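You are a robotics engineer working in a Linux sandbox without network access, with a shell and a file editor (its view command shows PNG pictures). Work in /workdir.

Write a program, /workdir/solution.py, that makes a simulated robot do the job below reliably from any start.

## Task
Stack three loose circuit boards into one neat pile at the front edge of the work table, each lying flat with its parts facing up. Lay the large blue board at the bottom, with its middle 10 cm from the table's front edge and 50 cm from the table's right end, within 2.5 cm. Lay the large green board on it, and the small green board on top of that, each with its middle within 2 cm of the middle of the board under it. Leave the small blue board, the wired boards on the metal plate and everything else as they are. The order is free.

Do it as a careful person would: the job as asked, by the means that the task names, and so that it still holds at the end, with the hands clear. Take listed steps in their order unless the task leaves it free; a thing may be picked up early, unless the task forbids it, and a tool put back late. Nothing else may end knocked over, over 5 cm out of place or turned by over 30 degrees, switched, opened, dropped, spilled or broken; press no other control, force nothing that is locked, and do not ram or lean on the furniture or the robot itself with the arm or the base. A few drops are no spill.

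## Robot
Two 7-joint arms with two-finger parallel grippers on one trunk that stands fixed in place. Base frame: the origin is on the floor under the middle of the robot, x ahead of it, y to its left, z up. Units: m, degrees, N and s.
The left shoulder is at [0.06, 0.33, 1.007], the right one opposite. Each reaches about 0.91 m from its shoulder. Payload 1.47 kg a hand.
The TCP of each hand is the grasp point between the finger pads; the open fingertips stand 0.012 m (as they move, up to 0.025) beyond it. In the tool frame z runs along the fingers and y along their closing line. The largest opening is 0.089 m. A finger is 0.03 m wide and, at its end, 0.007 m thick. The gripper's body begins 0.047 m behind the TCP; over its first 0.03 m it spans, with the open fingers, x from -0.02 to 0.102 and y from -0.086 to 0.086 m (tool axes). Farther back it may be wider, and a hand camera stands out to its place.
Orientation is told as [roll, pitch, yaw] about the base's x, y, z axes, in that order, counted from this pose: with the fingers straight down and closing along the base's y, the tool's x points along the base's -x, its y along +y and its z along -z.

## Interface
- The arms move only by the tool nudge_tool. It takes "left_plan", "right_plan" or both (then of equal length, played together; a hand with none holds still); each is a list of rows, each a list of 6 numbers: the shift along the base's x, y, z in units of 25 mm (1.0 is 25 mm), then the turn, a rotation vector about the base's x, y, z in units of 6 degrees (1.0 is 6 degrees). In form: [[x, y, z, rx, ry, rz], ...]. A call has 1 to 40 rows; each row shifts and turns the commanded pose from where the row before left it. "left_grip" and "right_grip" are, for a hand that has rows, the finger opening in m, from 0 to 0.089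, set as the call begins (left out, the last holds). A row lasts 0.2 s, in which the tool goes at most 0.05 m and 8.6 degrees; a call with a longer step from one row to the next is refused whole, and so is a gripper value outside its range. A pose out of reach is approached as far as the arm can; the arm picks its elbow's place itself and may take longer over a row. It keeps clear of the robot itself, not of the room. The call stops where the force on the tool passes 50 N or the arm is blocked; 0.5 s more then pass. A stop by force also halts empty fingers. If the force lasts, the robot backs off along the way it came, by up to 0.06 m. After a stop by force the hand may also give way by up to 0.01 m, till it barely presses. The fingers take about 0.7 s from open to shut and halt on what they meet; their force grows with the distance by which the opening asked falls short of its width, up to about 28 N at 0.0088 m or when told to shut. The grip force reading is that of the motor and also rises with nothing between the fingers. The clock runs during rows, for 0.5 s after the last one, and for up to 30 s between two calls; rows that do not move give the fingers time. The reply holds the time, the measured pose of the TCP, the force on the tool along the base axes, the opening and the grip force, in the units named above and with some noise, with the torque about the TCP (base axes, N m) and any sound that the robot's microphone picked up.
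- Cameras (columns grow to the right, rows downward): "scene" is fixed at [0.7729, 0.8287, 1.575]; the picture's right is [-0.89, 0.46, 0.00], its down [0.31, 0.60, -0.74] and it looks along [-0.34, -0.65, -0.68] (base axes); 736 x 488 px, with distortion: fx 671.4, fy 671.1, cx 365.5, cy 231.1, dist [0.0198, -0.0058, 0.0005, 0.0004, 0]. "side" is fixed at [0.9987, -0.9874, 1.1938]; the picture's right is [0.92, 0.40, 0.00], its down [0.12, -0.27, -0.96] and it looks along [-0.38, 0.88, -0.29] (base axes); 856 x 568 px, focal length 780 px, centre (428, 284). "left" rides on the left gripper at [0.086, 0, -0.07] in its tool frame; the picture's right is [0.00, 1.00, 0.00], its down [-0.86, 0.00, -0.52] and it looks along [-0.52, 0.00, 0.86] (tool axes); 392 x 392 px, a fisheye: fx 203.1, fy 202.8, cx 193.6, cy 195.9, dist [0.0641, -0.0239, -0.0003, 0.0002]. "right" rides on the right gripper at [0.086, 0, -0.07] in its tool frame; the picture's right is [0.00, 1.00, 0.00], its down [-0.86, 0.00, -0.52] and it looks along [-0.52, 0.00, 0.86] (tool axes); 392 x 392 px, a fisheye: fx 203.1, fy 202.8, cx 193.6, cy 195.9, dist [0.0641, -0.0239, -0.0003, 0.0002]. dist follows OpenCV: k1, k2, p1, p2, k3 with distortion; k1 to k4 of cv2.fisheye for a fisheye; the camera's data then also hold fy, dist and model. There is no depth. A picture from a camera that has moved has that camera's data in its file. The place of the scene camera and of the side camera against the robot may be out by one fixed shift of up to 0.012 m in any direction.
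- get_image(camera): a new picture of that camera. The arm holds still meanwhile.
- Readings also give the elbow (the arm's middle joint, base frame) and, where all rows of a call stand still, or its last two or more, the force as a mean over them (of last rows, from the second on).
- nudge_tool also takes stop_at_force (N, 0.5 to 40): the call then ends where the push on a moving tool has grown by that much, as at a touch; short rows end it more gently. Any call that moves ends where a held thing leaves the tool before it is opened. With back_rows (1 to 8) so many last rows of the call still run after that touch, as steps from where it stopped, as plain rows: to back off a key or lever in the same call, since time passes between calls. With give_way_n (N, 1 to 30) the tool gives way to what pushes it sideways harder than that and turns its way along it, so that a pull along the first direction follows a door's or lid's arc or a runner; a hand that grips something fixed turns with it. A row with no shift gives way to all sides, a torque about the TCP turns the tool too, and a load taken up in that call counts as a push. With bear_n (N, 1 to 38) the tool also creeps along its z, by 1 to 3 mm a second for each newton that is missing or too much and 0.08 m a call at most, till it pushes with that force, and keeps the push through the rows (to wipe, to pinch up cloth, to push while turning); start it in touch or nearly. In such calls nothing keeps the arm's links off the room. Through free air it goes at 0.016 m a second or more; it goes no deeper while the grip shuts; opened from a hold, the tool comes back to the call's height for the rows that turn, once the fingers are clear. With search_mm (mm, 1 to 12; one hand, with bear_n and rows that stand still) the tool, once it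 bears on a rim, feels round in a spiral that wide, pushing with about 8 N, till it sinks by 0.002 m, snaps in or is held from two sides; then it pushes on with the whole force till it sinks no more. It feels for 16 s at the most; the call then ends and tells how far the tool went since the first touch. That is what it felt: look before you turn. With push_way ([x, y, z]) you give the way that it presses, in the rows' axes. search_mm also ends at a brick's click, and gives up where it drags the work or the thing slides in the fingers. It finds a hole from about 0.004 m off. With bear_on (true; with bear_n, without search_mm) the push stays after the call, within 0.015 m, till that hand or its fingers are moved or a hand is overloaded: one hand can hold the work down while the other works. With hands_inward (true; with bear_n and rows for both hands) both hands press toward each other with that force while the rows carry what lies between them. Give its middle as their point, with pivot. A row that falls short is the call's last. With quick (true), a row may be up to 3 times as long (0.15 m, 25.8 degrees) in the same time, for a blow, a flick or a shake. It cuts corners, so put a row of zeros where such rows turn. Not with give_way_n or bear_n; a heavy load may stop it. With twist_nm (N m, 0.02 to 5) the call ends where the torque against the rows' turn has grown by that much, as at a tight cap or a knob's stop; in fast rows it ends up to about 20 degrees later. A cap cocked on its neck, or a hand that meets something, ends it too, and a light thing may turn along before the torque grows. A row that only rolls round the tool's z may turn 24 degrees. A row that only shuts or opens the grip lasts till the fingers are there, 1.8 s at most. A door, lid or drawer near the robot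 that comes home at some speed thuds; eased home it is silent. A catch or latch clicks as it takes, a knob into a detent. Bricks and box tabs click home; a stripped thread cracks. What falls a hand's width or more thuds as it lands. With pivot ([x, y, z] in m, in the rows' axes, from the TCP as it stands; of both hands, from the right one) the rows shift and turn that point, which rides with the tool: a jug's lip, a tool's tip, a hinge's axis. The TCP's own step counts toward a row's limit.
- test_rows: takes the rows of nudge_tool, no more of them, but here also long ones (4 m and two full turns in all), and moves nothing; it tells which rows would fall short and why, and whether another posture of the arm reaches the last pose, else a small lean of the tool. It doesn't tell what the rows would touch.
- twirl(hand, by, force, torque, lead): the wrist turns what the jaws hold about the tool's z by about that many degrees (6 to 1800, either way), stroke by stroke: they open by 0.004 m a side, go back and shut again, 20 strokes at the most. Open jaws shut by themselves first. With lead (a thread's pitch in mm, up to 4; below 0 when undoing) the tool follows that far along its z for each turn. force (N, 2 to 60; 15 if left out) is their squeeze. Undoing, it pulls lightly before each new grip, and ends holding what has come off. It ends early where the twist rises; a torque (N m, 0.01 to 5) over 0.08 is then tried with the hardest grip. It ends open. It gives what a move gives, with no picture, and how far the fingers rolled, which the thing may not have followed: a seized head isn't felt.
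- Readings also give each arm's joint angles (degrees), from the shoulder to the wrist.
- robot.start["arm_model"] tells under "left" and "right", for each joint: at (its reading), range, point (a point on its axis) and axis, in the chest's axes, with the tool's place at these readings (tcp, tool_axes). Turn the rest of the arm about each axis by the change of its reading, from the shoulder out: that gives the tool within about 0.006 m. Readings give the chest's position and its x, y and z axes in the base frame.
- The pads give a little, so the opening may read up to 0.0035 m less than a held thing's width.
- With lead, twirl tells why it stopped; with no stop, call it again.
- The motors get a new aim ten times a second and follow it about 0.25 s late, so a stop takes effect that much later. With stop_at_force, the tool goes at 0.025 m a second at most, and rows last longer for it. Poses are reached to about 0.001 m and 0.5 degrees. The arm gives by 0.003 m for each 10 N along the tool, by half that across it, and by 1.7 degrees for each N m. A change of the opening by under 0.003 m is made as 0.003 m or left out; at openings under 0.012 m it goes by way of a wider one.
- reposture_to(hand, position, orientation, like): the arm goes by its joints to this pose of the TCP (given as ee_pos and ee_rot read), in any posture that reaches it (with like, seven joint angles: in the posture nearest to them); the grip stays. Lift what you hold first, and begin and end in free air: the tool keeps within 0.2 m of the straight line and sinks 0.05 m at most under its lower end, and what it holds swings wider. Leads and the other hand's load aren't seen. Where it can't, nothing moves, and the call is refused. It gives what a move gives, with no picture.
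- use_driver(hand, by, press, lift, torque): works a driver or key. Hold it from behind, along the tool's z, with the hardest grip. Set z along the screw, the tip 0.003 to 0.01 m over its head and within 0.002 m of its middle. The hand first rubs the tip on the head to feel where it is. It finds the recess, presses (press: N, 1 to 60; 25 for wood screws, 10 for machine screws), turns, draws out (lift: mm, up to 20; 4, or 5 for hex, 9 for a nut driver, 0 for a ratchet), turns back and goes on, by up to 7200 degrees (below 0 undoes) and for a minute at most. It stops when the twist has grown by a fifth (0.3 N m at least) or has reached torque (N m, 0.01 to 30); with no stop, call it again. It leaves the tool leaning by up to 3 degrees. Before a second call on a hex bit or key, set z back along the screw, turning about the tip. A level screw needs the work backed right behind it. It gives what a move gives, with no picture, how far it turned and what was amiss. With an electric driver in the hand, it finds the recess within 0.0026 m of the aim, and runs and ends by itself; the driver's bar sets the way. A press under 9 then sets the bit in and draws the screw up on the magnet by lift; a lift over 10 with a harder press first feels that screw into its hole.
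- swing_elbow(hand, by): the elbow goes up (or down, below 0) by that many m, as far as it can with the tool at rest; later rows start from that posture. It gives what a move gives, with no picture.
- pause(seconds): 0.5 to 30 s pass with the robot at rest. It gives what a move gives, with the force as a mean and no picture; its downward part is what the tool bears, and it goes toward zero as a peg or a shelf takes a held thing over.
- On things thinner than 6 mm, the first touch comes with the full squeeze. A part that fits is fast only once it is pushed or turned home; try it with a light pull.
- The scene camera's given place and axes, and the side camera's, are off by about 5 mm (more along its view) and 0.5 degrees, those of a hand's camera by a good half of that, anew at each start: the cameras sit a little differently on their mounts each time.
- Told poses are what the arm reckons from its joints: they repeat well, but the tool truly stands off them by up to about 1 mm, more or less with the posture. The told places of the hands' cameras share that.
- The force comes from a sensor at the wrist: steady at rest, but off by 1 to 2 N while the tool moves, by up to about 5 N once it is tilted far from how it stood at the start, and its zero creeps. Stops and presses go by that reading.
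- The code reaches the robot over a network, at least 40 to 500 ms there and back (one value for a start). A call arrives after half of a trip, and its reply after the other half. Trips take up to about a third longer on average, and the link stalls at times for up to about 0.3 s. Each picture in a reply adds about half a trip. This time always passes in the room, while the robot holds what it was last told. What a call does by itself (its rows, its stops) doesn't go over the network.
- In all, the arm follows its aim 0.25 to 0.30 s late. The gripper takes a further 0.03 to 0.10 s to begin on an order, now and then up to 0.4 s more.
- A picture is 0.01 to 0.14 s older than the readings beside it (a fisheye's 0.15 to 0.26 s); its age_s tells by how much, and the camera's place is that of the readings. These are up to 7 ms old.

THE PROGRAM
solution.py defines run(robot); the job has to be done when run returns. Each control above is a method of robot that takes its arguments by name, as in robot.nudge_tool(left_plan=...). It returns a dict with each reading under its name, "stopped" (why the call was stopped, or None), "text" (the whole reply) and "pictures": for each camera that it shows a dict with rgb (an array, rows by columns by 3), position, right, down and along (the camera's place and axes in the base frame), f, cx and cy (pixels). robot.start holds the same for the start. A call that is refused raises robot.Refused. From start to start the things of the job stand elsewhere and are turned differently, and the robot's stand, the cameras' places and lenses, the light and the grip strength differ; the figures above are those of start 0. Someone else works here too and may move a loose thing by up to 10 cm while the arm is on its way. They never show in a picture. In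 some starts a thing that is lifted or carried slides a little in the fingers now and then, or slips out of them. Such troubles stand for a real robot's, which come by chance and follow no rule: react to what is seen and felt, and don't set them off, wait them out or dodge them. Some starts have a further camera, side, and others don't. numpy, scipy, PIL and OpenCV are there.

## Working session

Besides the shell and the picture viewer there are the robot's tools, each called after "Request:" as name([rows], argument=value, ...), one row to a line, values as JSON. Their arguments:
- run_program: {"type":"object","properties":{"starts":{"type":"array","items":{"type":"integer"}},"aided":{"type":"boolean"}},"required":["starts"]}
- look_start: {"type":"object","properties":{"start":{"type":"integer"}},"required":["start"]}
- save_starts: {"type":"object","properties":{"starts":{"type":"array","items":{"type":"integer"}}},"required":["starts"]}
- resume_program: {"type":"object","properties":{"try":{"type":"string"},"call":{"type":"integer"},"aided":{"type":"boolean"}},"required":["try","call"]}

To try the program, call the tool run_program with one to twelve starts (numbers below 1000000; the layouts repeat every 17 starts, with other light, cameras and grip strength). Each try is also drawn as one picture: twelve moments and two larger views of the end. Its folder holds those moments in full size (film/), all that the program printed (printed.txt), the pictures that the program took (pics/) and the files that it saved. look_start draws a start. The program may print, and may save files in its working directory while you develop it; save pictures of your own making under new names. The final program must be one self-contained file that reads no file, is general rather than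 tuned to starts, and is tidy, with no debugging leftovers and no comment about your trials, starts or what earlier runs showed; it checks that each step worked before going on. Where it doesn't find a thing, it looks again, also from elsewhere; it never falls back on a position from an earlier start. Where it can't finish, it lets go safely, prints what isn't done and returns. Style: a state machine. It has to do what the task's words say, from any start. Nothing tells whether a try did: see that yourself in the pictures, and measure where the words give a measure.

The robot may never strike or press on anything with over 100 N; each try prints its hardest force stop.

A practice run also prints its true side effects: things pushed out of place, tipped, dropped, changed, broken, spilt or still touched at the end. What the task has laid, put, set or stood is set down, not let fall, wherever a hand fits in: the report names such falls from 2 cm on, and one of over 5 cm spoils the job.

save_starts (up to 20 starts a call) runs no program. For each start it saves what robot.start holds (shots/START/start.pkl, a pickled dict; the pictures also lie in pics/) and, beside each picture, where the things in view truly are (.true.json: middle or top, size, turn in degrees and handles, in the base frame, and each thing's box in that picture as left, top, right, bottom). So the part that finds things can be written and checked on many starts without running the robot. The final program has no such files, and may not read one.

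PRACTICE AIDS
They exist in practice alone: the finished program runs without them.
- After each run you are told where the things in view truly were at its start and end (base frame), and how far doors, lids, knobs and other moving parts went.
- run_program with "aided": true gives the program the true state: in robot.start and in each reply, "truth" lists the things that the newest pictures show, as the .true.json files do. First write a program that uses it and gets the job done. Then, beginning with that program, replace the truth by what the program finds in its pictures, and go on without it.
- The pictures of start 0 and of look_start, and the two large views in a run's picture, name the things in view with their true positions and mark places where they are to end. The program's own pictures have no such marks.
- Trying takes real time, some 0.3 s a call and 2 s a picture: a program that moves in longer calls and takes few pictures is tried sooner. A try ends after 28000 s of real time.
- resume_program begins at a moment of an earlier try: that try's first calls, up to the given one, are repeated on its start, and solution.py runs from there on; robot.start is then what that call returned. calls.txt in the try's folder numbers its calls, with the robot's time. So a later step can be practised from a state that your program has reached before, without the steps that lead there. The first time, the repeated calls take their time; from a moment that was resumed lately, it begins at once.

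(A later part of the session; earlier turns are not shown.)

View /workdir/pics/m0.png

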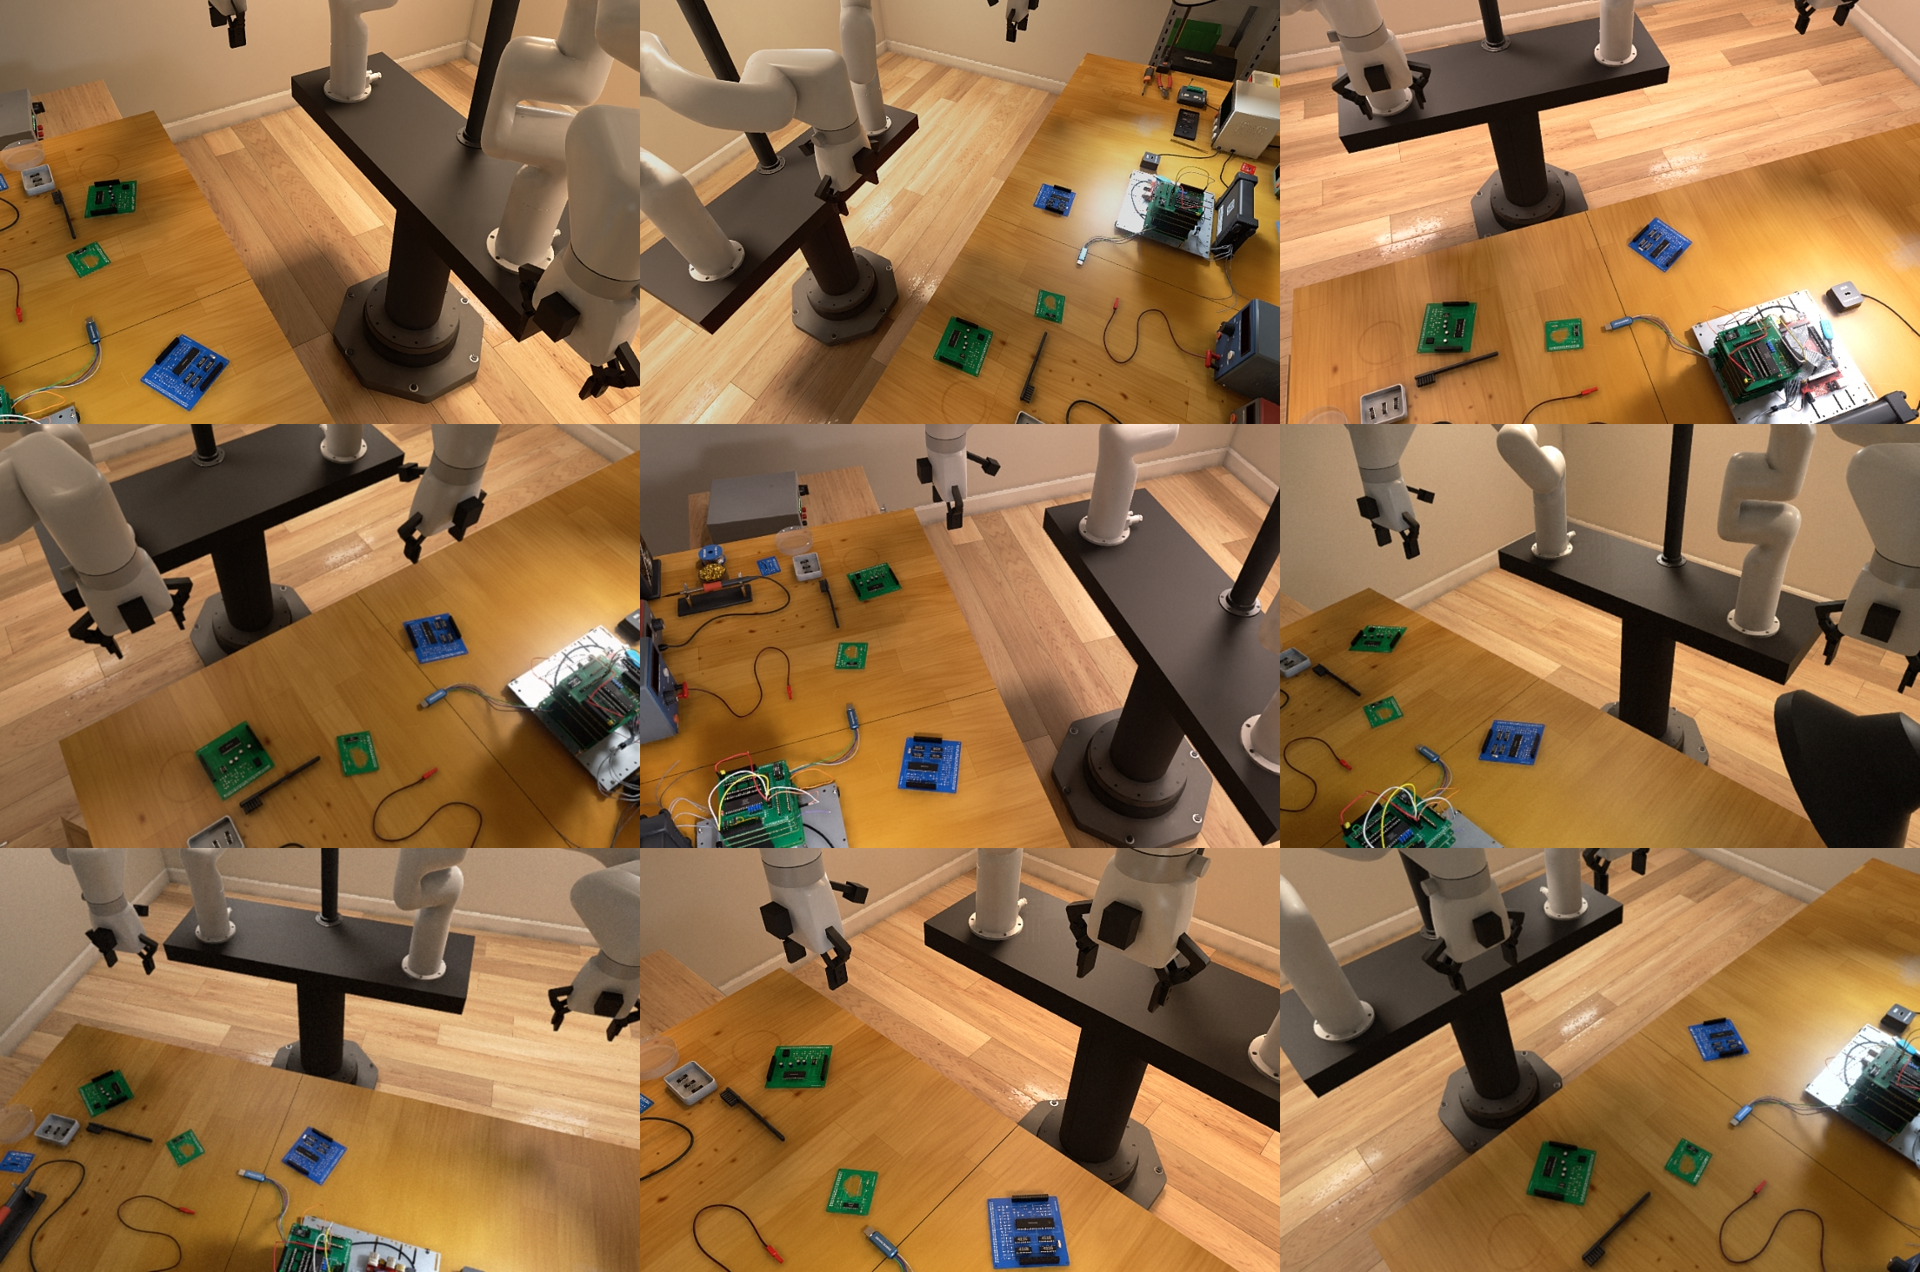

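View /workdir/pics/m1.png

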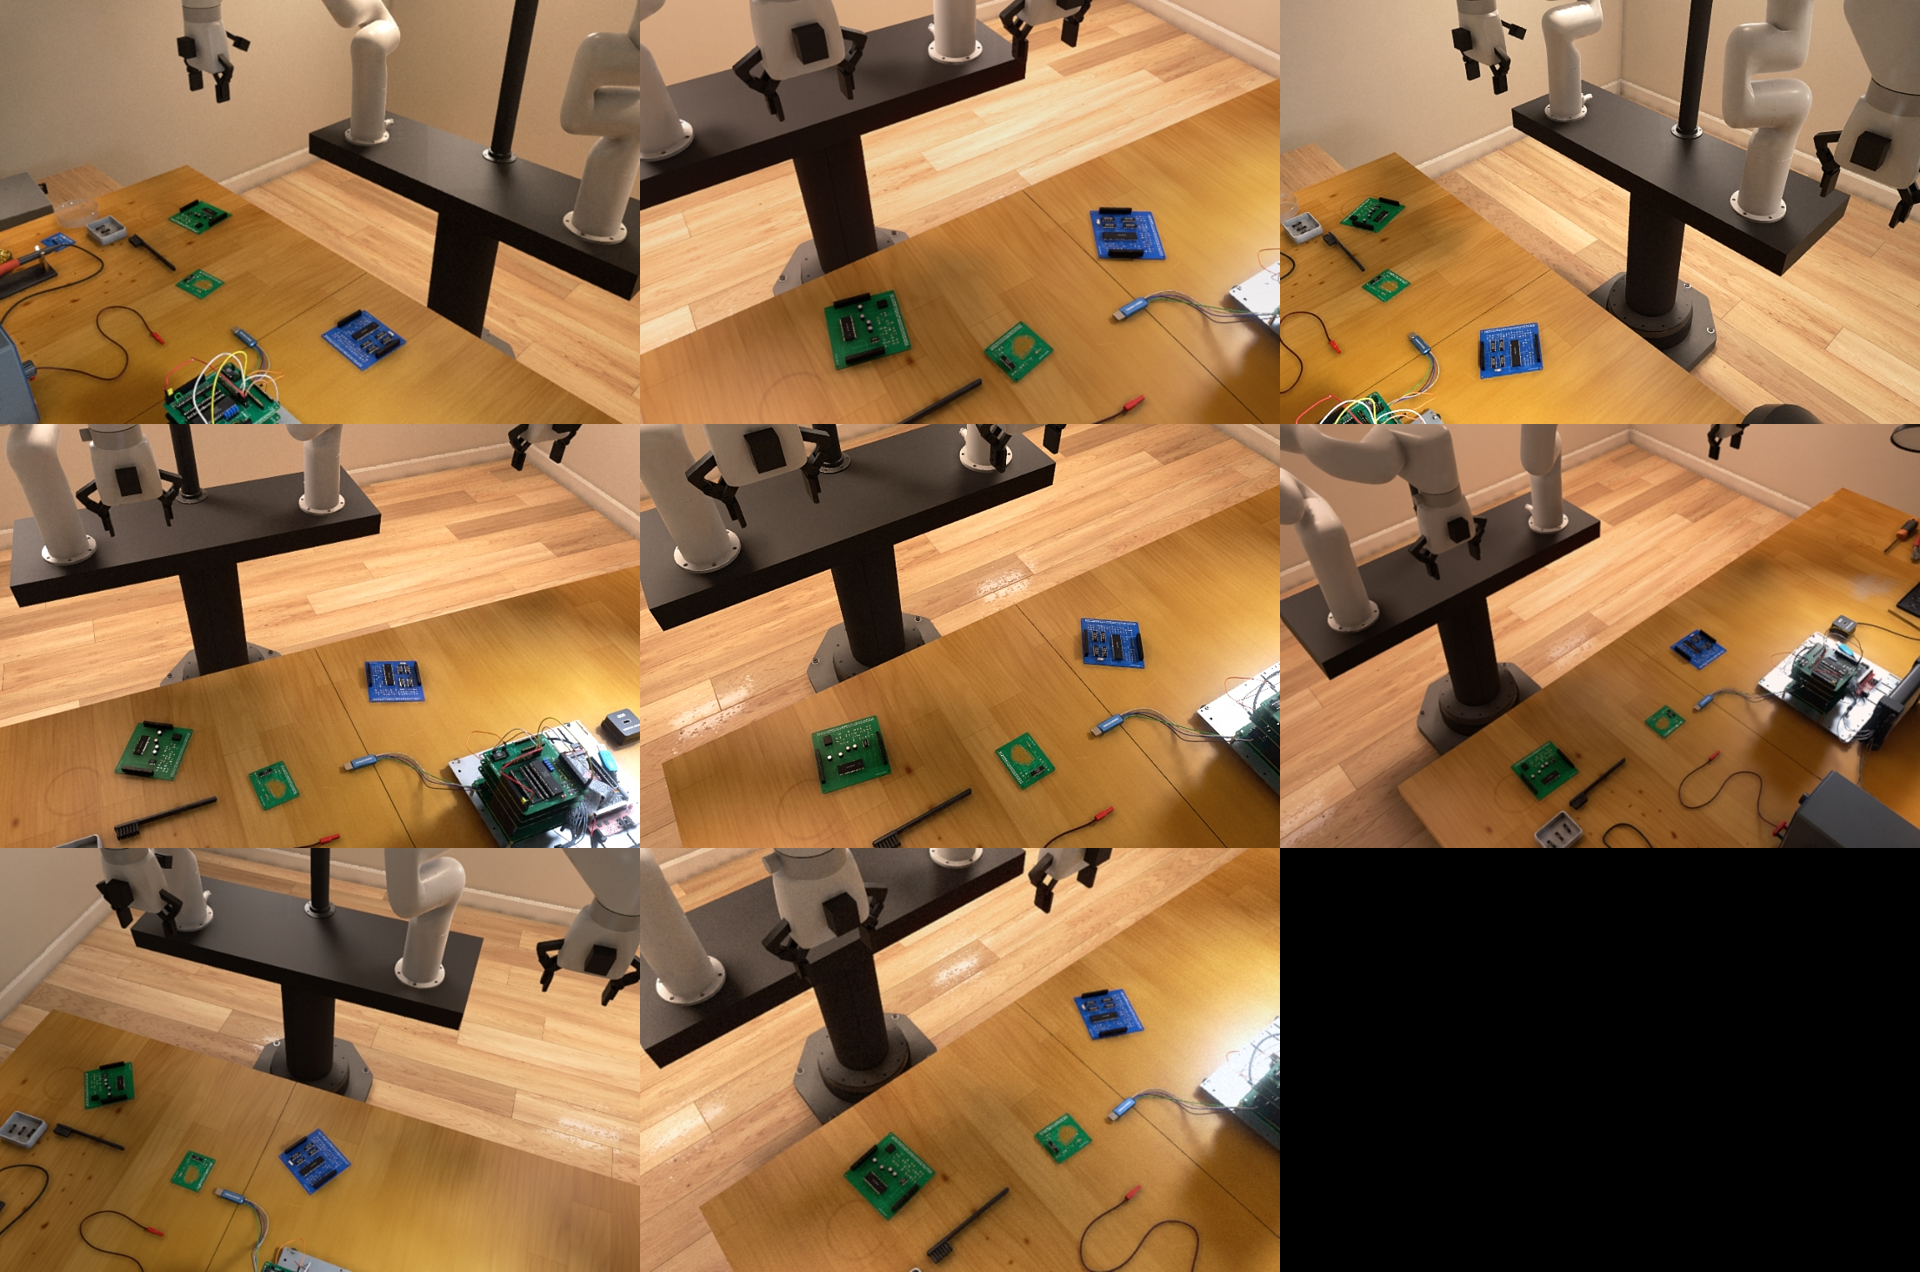

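```bash
cd /workdir; cat > crop.py <<'E'
import pickle,json,glob,numpy as np,sys
from PIL import Image
cam=sys.argv[1]
for name in ['video board','sound board','serial board']:
    M=Image.new('RGB',(400*5,300*4))
    for i in range(17):
        s=pickle.load(open(f'shots/{i}/start.pkl','rb'))
        th={t['name']:t for t in json.load(open(f'shots/{i}/pics/000_{cam}.true.json'))['things']}
        if name not in th: continue
        l,t,r,b=th[name]['box']; cx,cy=(l+r)/2,(t+b)/2; w=max(r-l,(b-t)*4/3)*0.6
        im=Image.fromarray(s['pictures'][cam]['rgb']).resize((400,300),Image.BICUBIC,box=None) if 0 else Image.fromarray(s['pictures'][cam]['rgb']).crop((int(cx-w),int(cy-w*.75),int(cx+w),int(cy+w*.75))).resize((400,300),Image.BICUBIC)
        M.paste(im,((i%5)*400,(i//5)*300))
    M.save(f'pics/{cam}_{name.split()[0]}.png')
E
python3 crop.py side; python3 crop.py scene
```

```text
(no output)
```

View /workdir/pics/side_sound.png

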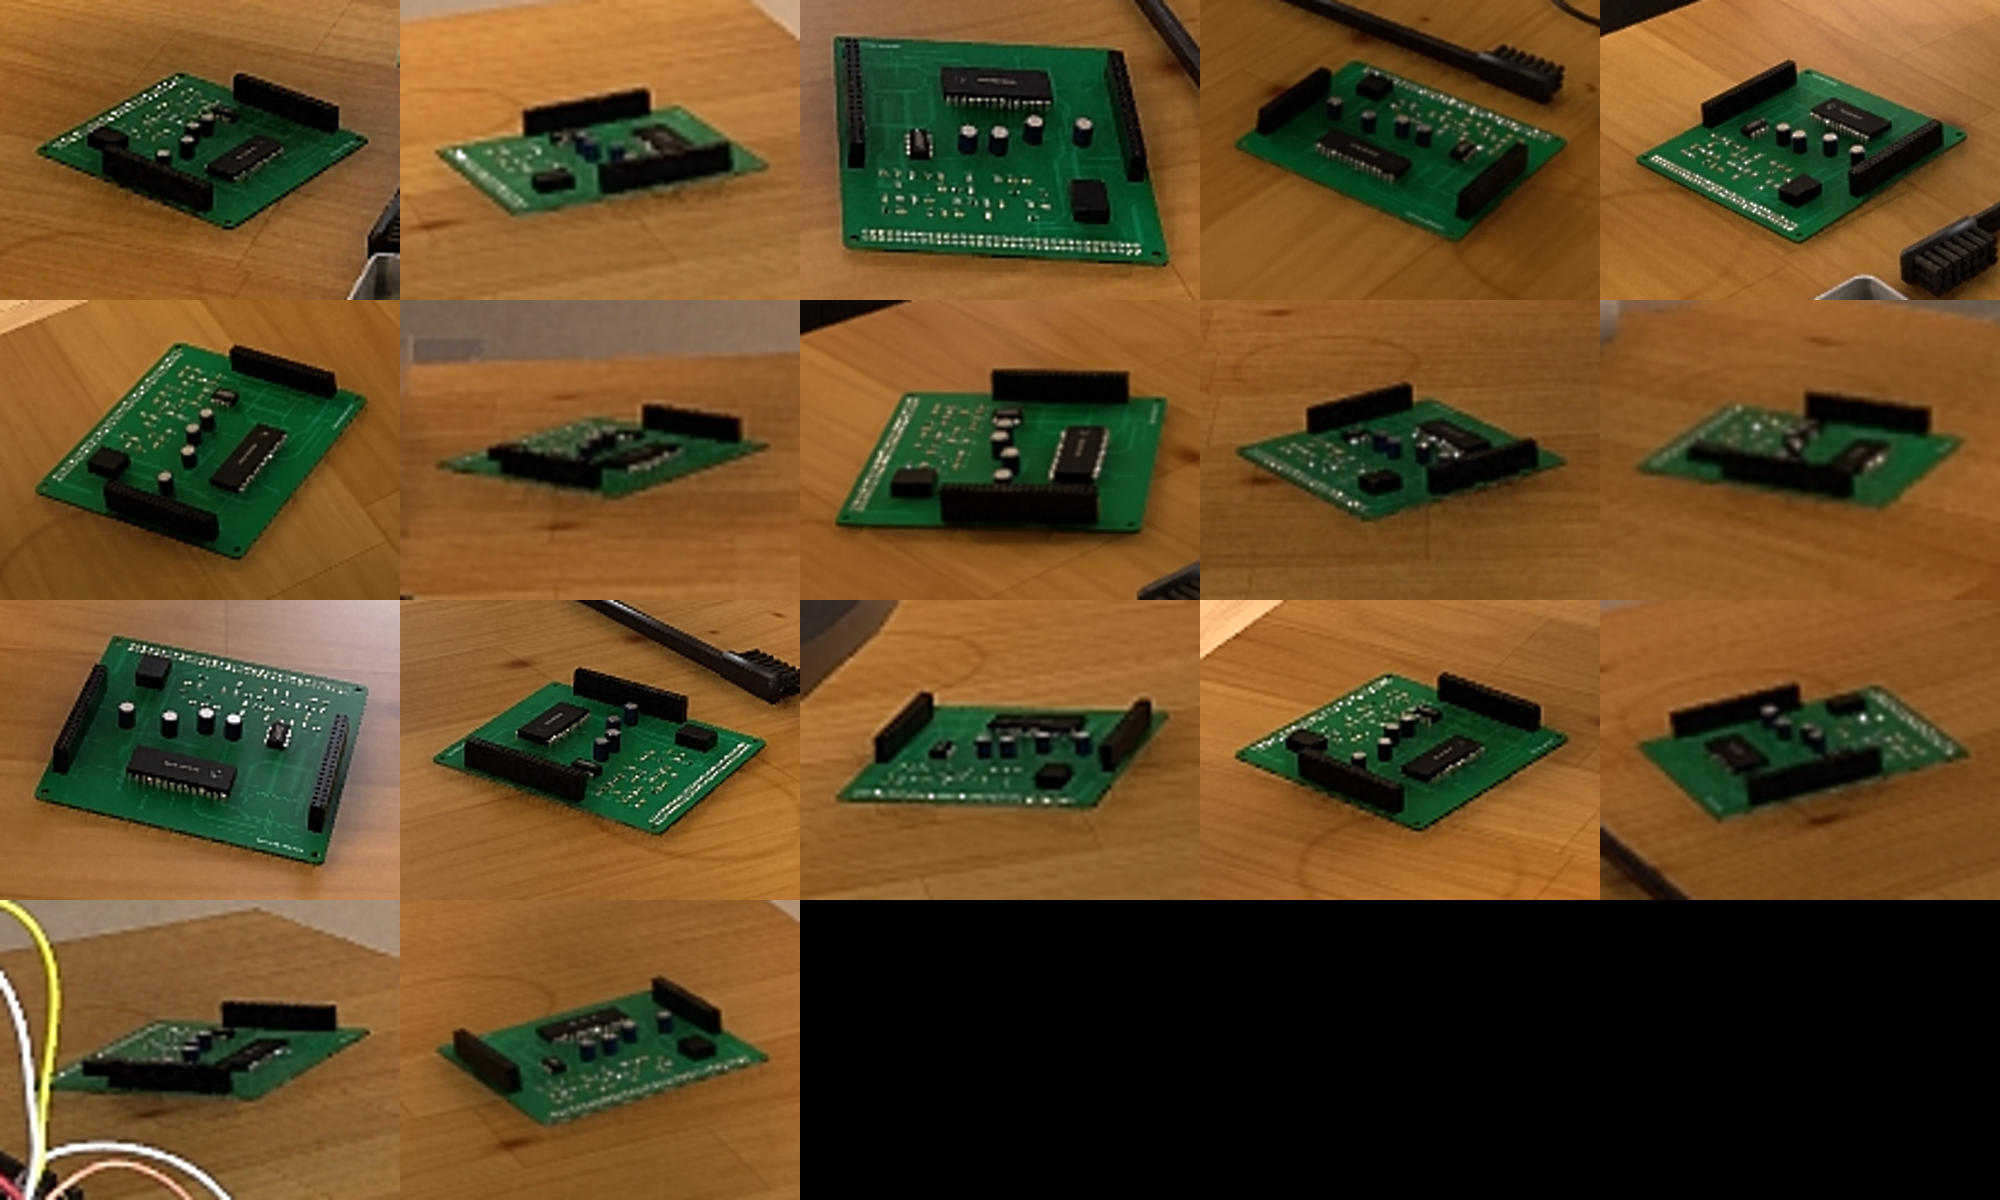

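View /workdir/pics/side_serial.png

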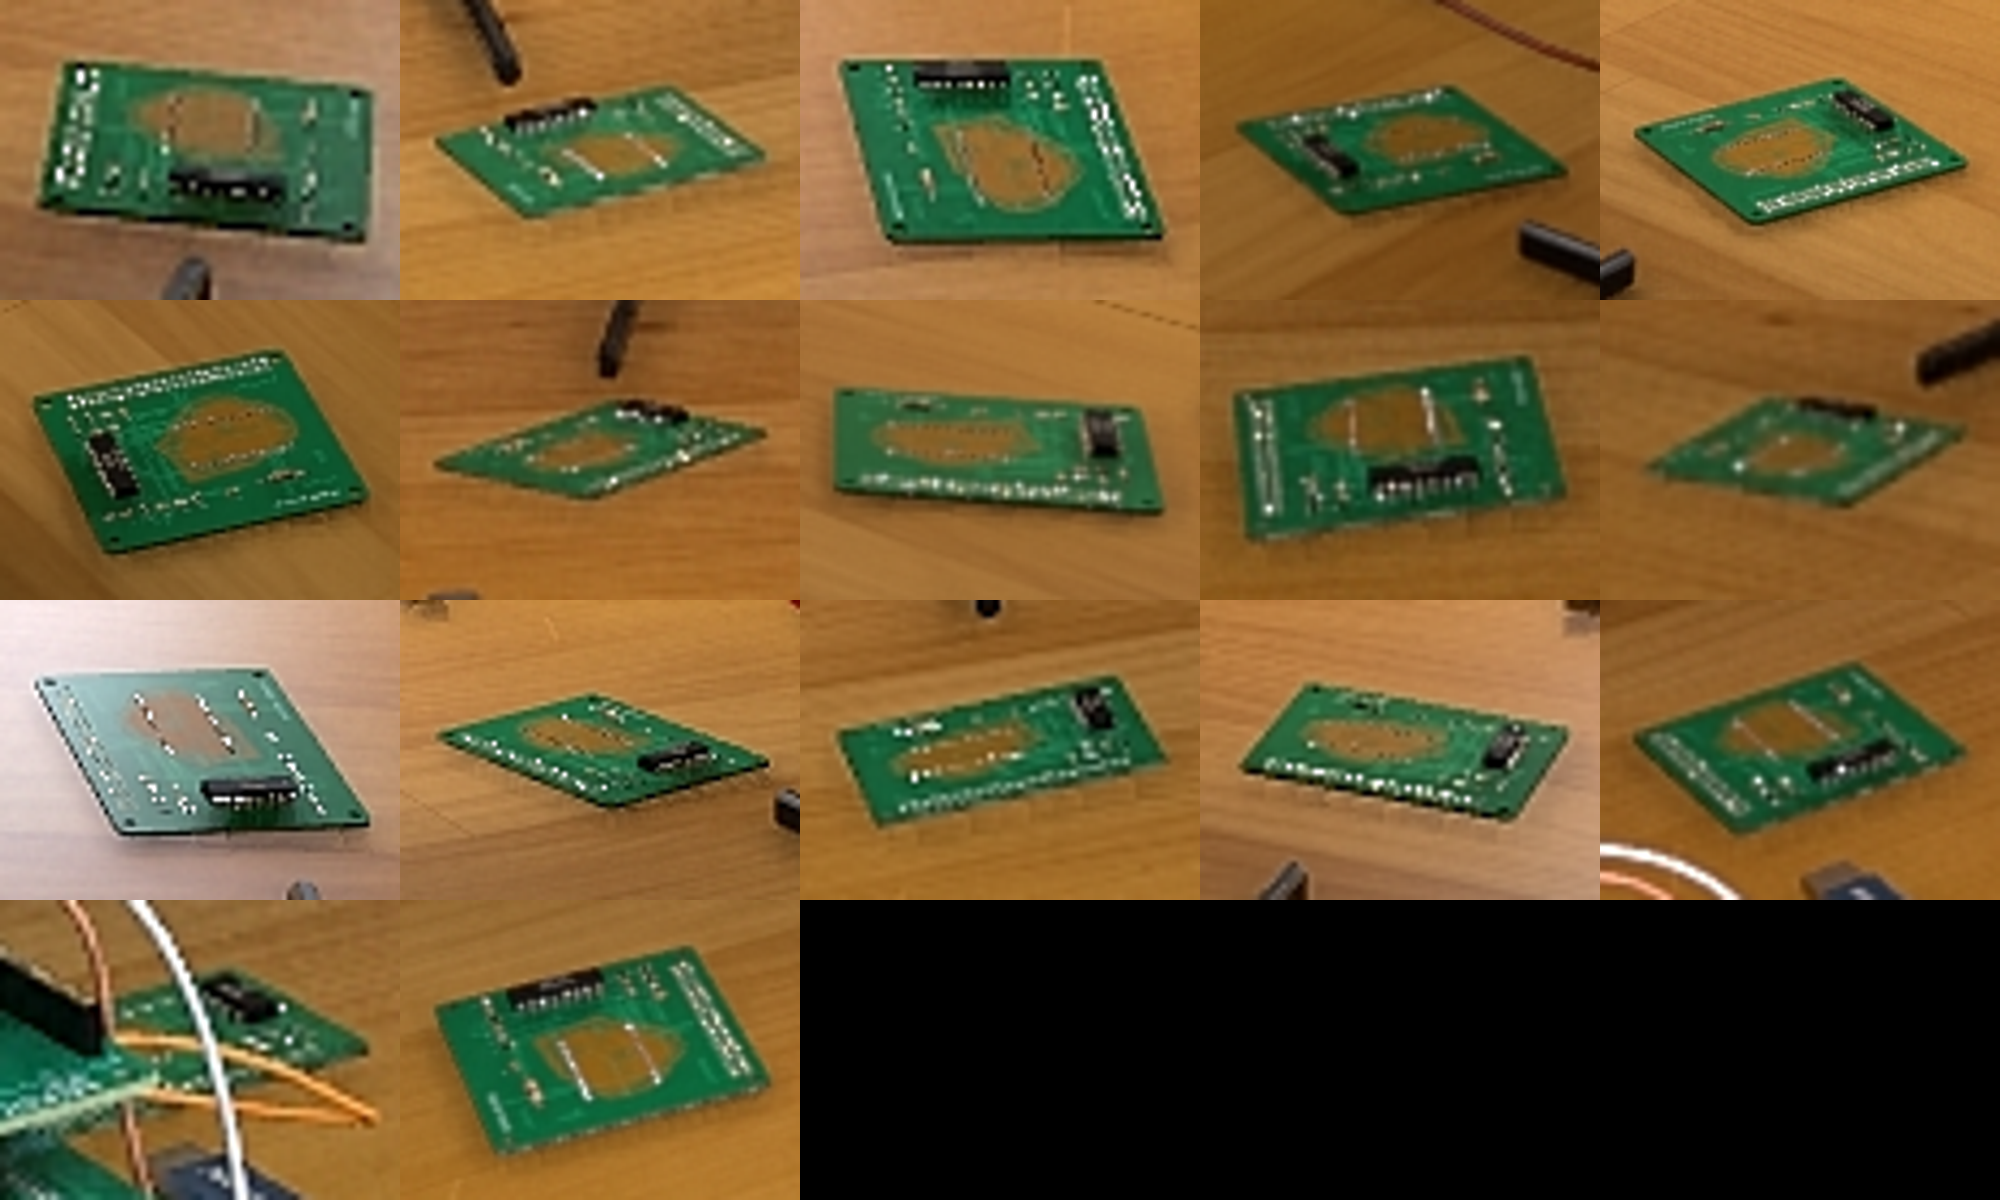

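```bash
cd /workdir; cat > lib.py <<'E'
import pickle,json,glob,numpy as np,cv2
from PIL import Image
from scipy.spatial.transform import Rotation as Rot
def load(i):
    s=pickle.load(open(f'shots/{i}/start.pkl','rb'))
    th={}
    for f in glob.glob(f'shots/{i}/pics/*.true.json'):
        for t in json.load(open(f))['things']: th[t['name']]=t
    return s,th
def project(p,P):
    d=np.asarray(P,float)-np.asarray(p['position'])
    x,y,z=d@np.asarray(p['right']),d@np.asarray(p['down']),d@np.asarray(p['along'])
    k=p.get('dist',np.zeros(5))
    if p.get('model')=='fisheye':
        r=np.hypot(x,y)+1e-12; t=np.arctan2(r,z); t2=t*t
        s=t*(1+t2*(k[0]+t2*(k[1]+t2*(k[2]+t2*k[3]))))/r
        a,b=x*s,y*s
    else:
        a,b=x/z,y/z; r2=a*a+b*b; g=1+r2*(k[0]+r2*(k[1]+r2*k[4]))
        a,b=a*g+2*k[2]*a*b+k[3]*(r2+2*a*a), b*g+k[2]*(r2+2*b*b)+2*k[3]*a*b
    return np.stack([p['f']*a+p['cx'],p.get('fy',p['f'])*b+p['cy']],-1)
def ortho(p,c,yaw,z,half=0.07,res=0.00025):
    n=int(2*half/res); u=(np.arange(n)+.5)*res-half
    X,Y=np.meshgrid(u,-u); a=np.radians(yaw)
    P=np.stack([c[0]+X*np.cos(a)-Y*np.sin(a),c[1]+X*np.sin(a)+Y*np.cos(a),X*0+z],-1)
    uv=project(p,P).astype(np.float32)
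    return cv2.remap(p['rgb'],uv[...,0],uv[...,1],cv2.INTER_CUBIC)
E
python3 -c "
from lib import *
s,th=load(0)
for side in ['left','right']:
    m=s['arm_model'][side]; P=np.array(m['point']);A=np.array(m['axis'])
    print(np.linalg.norm(P[3]-P[1]),np.linalg.norm(P[5]-P[3]),np.linalg.norm(P[6]-P[5]),np.linalg.norm(m['tcp']-P[6]), m['tcp']-P[5])
    # zero config
    P=P.copy();A=A.copy();T=np.array(m['tcp']);R=np.array(m['tool_axes'])
    for j in range(7):
        r=Rot.from_rotvec(-A[j]/np.linalg.norm(A[j])*np.radians(m['at'][j]))
        o=P[j].copy()
        P[j+1:]=r.apply(P[j+1:]-o)+o if j<6 else P[j+1:]; 
        if j<6: A[j+1:]=r.apply(A[j+1:])
        T=r.apply(T-o)+o; R=r.apply(R)
    print(P.round(4),A.round(3),T.round(4),R.round(3))
rows=[]
for n in ['video board','sound board','serial board']:
    r=[]
    for i in [7,10,13,16]:
        s,th=load(i); t=th[n]
        r.append(ortho(s['pictures']['scene'],t['centre'],t['yaw'],0.762,res=0.0003))
    rows.append(np.hstack(r))
Image.fromarray(np.vstack(rows)).save('pics/o.png')
"
```

```text
0.29763400343374746 0.3511823030848793 0.12311892624613 0.14980003337783343 [ 0.053   0.0545 -0.2467]
[[ 0.06    0.33    0.    ]
 [ 0.06    0.33    0.    ]
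 [ 0.06    0.33    0.293 ]
 [ 0.1125  0.33    0.293 ]
 [ 0.035   0.33    0.6355]
 [ 0.035   0.33    0.6355]
 [-0.0409  0.33    0.7324]] [[ 0.  0. -1.]
 [ 0.  1.  0.]
 [-0.  0. -1.]
 [ 0.  1.  0.]
 [ 0. -0. -1.]
 [ 0.  1.  0.]
 [ 0.  0. -1.]] [-0.0409  0.33    0.8822] [[-1.  0. -0.]
 [-0. -1. -0.]
 [-0. -0.  1.]]
0.2976603097492173 0.3511563042293275 0.12321647617100563 0.1498001668890926 [ 0.0574  0.0497 -0.2468]
[[ 0.06   -0.33    0.    ]
 [ 0.06   -0.33    0.    ]
 [ 0.0601 -0.33    0.293 ]
 [ 0.1125 -0.33    0.293 ]
 [ 0.035  -0.33    0.6355]
 [ 0.035  -0.33    0.6355]
 [-0.041  -0.33    0.7325]] [[ 0.  0.  1.]
 [-0.  1.  0.]
 [ 0.  0.  1.]
 [-0.  1. -0.]
 [ 0. -0.  1.]
 [-0.  1. -0.]
 [ 0. -0.  1.]] [-0.041  -0.33    0.8823] [[-1. -0.  0.]
 [ 0. -1. -0.]
 [ 0. -0.  1.]]
```

View /workdir/pics/o.png

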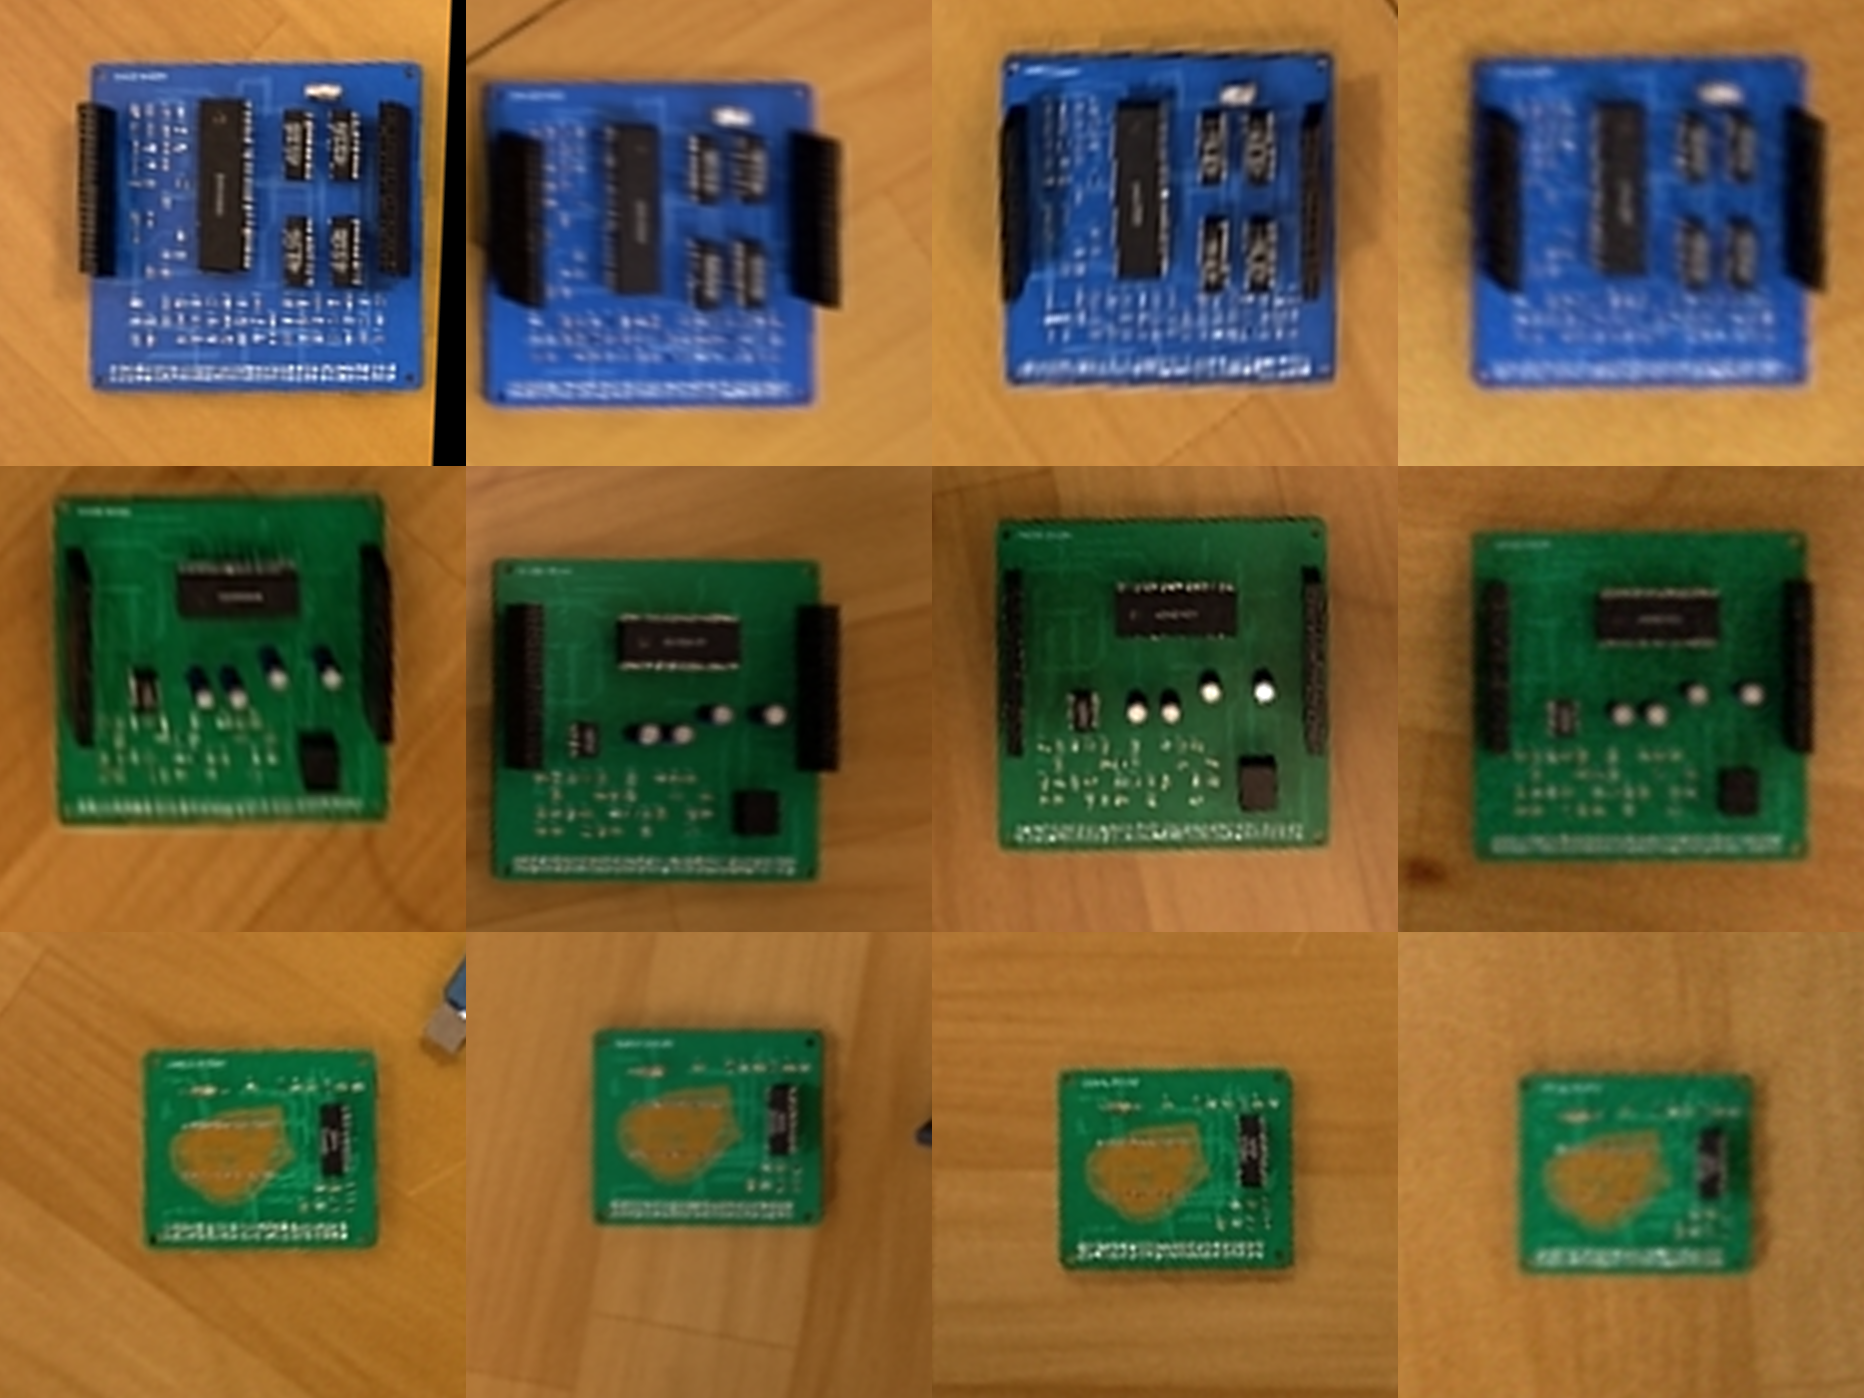

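```bash
cd /workdir; cat > exbase.py <<'E'
import numpy as np, pickle
from scipy.spatial.transform import Rotation as Rot
R0=np.diag([-1.,1,-1])
def Rz(a): return Rot.from_euler('z',a,degrees=True).as_matrix()
def Ry(a): return Rot.from_euler('y',a,degrees=True).as_matrix()
def Rx(a): return Rot.from_euler('x',a,degrees=True).as_matrix()
class H:
    def __init__(s,robot):
        s.r=robot; s.last=dict(robot.start); s.truth={}; s.note(robot.start); s.n=0
    def note(s,rep):
        s.last.update({k:v for k,v in rep.items()})
        for t in rep.get('truth',[]) or []: s.truth[t['name']]=t
        return rep
    def pose(s,h):
        return np.array(s.last[h+'_ee_pos']), Rot.from_euler('xyz',s.last[h+'_ee_rot'],degrees=True).as_matrix()@R0
    def rows(s,h,p,R,step=0.04,turn=8):
        p0,Q=s.pose(h); d=np.array(p)-p0; w=np.degrees(Rot.from_matrix(R@Q.T).as_rotvec())
        n=int(max(1,np.ceil(np.linalg.norm(d)/step),np.ceil(np.linalg.norm(w)/turn)))
        n=min(n,40)
        return [list(map(float,list(d/n/0.025)+list(w/n/6)))]*n
    def move(s,h,p,R=None,grip=None,step=0.04,**k):
        if R is None: R=s.pose(h)[1]
        a={h+'_plan':s.rows(h,p,R,step)}
        if grip is not None: a[h+'_grip']=grip
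        rep=s.note(s.r.nudge_tool(**a,**k)); s.show(h,rep,p); return rep
    def grip(s,h,g):
        rep=s.note(s.r.nudge_tool(**{h+'_plan':[[0]*6],h+'_grip':g})); s.show(h,rep); return rep
    def show(s,h,rep,p=None):
        print(round(rep['time_s'],1),h,None if p is None else np.round(p,4),'->',rep[h+'_ee_pos'],rep[h+'_ee_rot'],'F',rep[h+'_ft_force'],'w',rep[h+'_width'],rep[h+'_gripper_force'],'q',rep[h+'_joint angles'],rep['stopped'],list(rep.get('pictures',{})))
    def pic(s,cam,tag=''):
        rep=s.note(s.r.get_image(camera=cam)); s.n+=1
        pickle.dump(dict(pic=rep['pictures'][cam],truth=dict(s.truth),last={k:v for k,v in s.last.items() if k not in('pictures','truth')}),open(f'p{s.n:02d}_{cam}_{tag}.pkl','wb'))
        return rep
    def at(s,name,x,y,z):
        t=s.truth[name]; v=Rz(t['yaw'])@[x,y,0]
        return np.array([t['centre'][0]+v[0],t['centre'][1]+v[1],z])
E
cat exbase.py > solution.py; cat >> solution.py <<'E'
def run(robot):
    s=H(robot); h='right'; n='sound board'
    print(robot.start['truth'])
    yaw=s.truth[n]['yaw']
    ty=(yaw+45)%90-45
    R=Rz(ty)@R0
    rep=s.move(h,s.at(n,0,0,0.96),R); print(rep['text']); print(rep.keys())
    rep=s.pic(h,'a'); print(rep['text']); print(rep.keys())
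    s.move(h,s.at(n,0,0,0.88),R); s.pic(h,'b')
    s.move(h,s.at(n,0,0,0.82),R); s.pic(h,'c')
    s.grip(h,0.02); s.pic(h,'d')
    T=np.array([0.62,-0.25,0.80])
    for g in [0.089,0.07,0.02,0.0]:
        s.move(h,T,R,grip=g); s.grip(h,g)
        rep=s.move(h,T-[0,0,0.04],R,step=0.002,stop_at_force=3); print(rep['text'])
        s.move(h,T,R)
    s.pic(h,'e')
    # yaw -107: closing line along the board's x when ty=-17
    for tag,x,y in [('pcb',-0.03,0.022),('hdr',-0.044,0.01),('hdr',0.044,0.01),('chip',0.003,0.034),('caps',-0.002,-0.01),('smalldip',-0.027,-0.015),('box',0.029,-0.036),('smd',-0.01,-0.04)]:
        s.move(h,s.at(n,x,y,0.805),R)
        rep=s.move(h,s.at(n,x,y,0.775),R,step=0.001,stop_at_force=2); print(tag,'^^^')
        s.move(h,s.at(n,x,y,0.805),R)
    print(robot.test_rows(right_plan=[[8,0,0,0,0,0]]))
    s.pic('scene')
E
```

```text
(no output)
```

Request:
run_program(starts=[0], aided=true)

```text
start 0: the program ran to its end; ended at 88 s after 51 calls; force stops 0; side effects: none; picture: runs/002_start0/film.png
truly, at the start (base frame, m): video board middle [0.716, 0.29, 0.767], turned 121.0 degrees; work table middle [0.994, 0.4, 0.38], turned -90.0 degrees; sound board middle [0.722, -0.168, 0.767], turned -107.0 degrees; serial board middle [0.8, -0.02, 0.764], turned -80.0 degrees
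truly, at the end (base frame, m): video board middle [0.716, 0.29, 0.767], turned 121.0 degrees; work table middle [0.994, 0.4, 0.38], turned -90.0 degrees; sound board middle [0.723, -0.168, 0.767], turned -107.0 degrees; serial board middle [0.8, -0.02, 0.764], turned -80.0 degrees; flux brush middle [0.818, -0.16, 0.766], turned -90.0 degrees; dead logic chip middle [0.845, -0.27, 0.768], turned -95.0 degrees; scrap tray middle [0.845, -0.29, 0.77], turned -90.0 degrees; dead logic chip middle [0.847, -0.29, 0.768], turned -89.0 degrees; dead logic chip middle [0.849, -0.31, 0.768], turned -83.0 degrees; glass dish middle [0.86, -0.39, 0.772], turned -90.0 degrees; adapter board middle [0.93, -0.33, 0.765], turned -82.0 degrees; red power plug middle [0.93, 0.055, 0.764], turned -90.0 degrees; iron cord middle [0.999, -0.189, 0.768]; debug probe middle [0.828, 0.146, 0.764], turned -90.0 degrees; two-core power lead middle [0.992, 0.006, 0.763]; soldering iron middle [1.05, -0.25, 0.803], turned -90.0 degrees
 the arm is stretched; short by 0.129 m and 0.0 degrees; no clear posture reaches the last pose from here)', 'truth': [{'name': 'video board', 'centre': [0.716, 0.29, 0.767], 'size': [0.1, 0.099, 0.013], 'yaw': 121.0, 'tilt': 0, 'foot_top_z': [0.76, 0.773]}, {'name': 'work table', 'centre': [0.994, 0.4, 0.38], 'size': [1.7, 0.888, 0.76], 'yaw': -90.0, 'tilt': 0, 'foot_top_z': [0.0, 0.76]}, {'name': 'sound board', 'centre': [0.723, -0.168, 0.767], 'size': [0.1, 0.099, 0.013], 'yaw': -107.0, 'tilt': 0, 'foot_top_z': [0.76, 0.773]}, {'name': 'serial board', 'centre': [0.8, -0.02, 0.764], 'size': [0.07, 0.06, 0.007], 'yaw': -80.0, 'tilt': 0, 'foot_top_z': [0.76, 0.767]}, {'name': 'flux brush', 'centre': [0.818, -0.16, 0.766], 'size': [0.15, 0.014, 0.019], 'yaw': -90.0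, 'tilt': 90, 'foot_top_z': [0.758, 0.775]}, {'name': 'dead logic chip', 'centre': [0.845, -0.27, 0.768], 'size': [0.008, 0.019, 0.007], 'yaw': -95.0, 'tilt': 0, 'foot_top_z': [0.764, 0.771]}, {'name': 'scrap tray', 'centre': [0.845, -0.29, 0.77], 'size': [0.07, 0.056, 0.02], 'yaw': -90.0, 'tilt': 0, 'foot_top_z': [0.76, 0.78]}, {'name': 'dead logic chip', 'centre': [0.847, -0.29, 0.768], 'size': [0.008, 0.019, 0.007], 'yaw': -89.0, 'tilt': 0, 'foot_top_z': [0.764, 0.771]}, {'name': 'dead logic chip', 'centre': [0.849, -0.31, 0.768], 'size': [0.008, 0.019, 0.007], 'yaw': -83.0, 'tilt': 0, 'foot_top_z': [0.764, 0.771]}, {'name': 'glass dish', 'centre': [0.86, -0.39, 0.772], 'size': [0.09, 0.088, 0.024], 'yaw': -90.0, 'tilt': 0, 'foot_top_z': [0.76, 0.784]}, {'name': 'adapter board', 'centre': [0.93, -0.33, 0.765], 'size': [0.06, 0.044, 0.011], 'yaw': -82.0, 'tilt': 0, 'foot_top_z': [0.76, 0.771]}, {'name': 'red power plug', 'centre': [0.93, 0.055, 0.764], 'size': [0.007, 0.007, 0.03], 'yaw': -90.0, 'tilt': 90, 'foot_top_z': [0.76, 0.767]}, {'name': 'iron cord', 'centre': [0.999, -0.189, 0.768], 'corners': [[1.144, -0.122, 0.782], [1.144, -0.122, 0.782], [0.902, -0.194, 0.763], [0.912, -0.241, 0.777]], 'top_z': 0.803}, {'name': 'debug probe', 'centre': [0.828, 0.146, 0.764], 'size': [0.054, 0.016, 0.008], 'yaw': -90.0, 'tilt': 0, 'foot_top_z': [0.76, 0.768]}, {'name': 'two-core power lead', 'centre': [0.992, 0.006, 0.763], 'corners': [[1.108, 0.004, 0.784], [1.02, 0.082, 0.761], [0.93, 0.04, 0.763], [0.952, -0.074, 0.761]], 'top_z': 0.784}, {'name': 'soldering iron', 'centre': [1.05, -0.25, 0.803], 'size': [0.015, 0.2, 0.015], 'yaw': -90.0, 'tilt': 0, 'foot_top_z': [0.795, 0.811]}], 'pictures': {}}
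```

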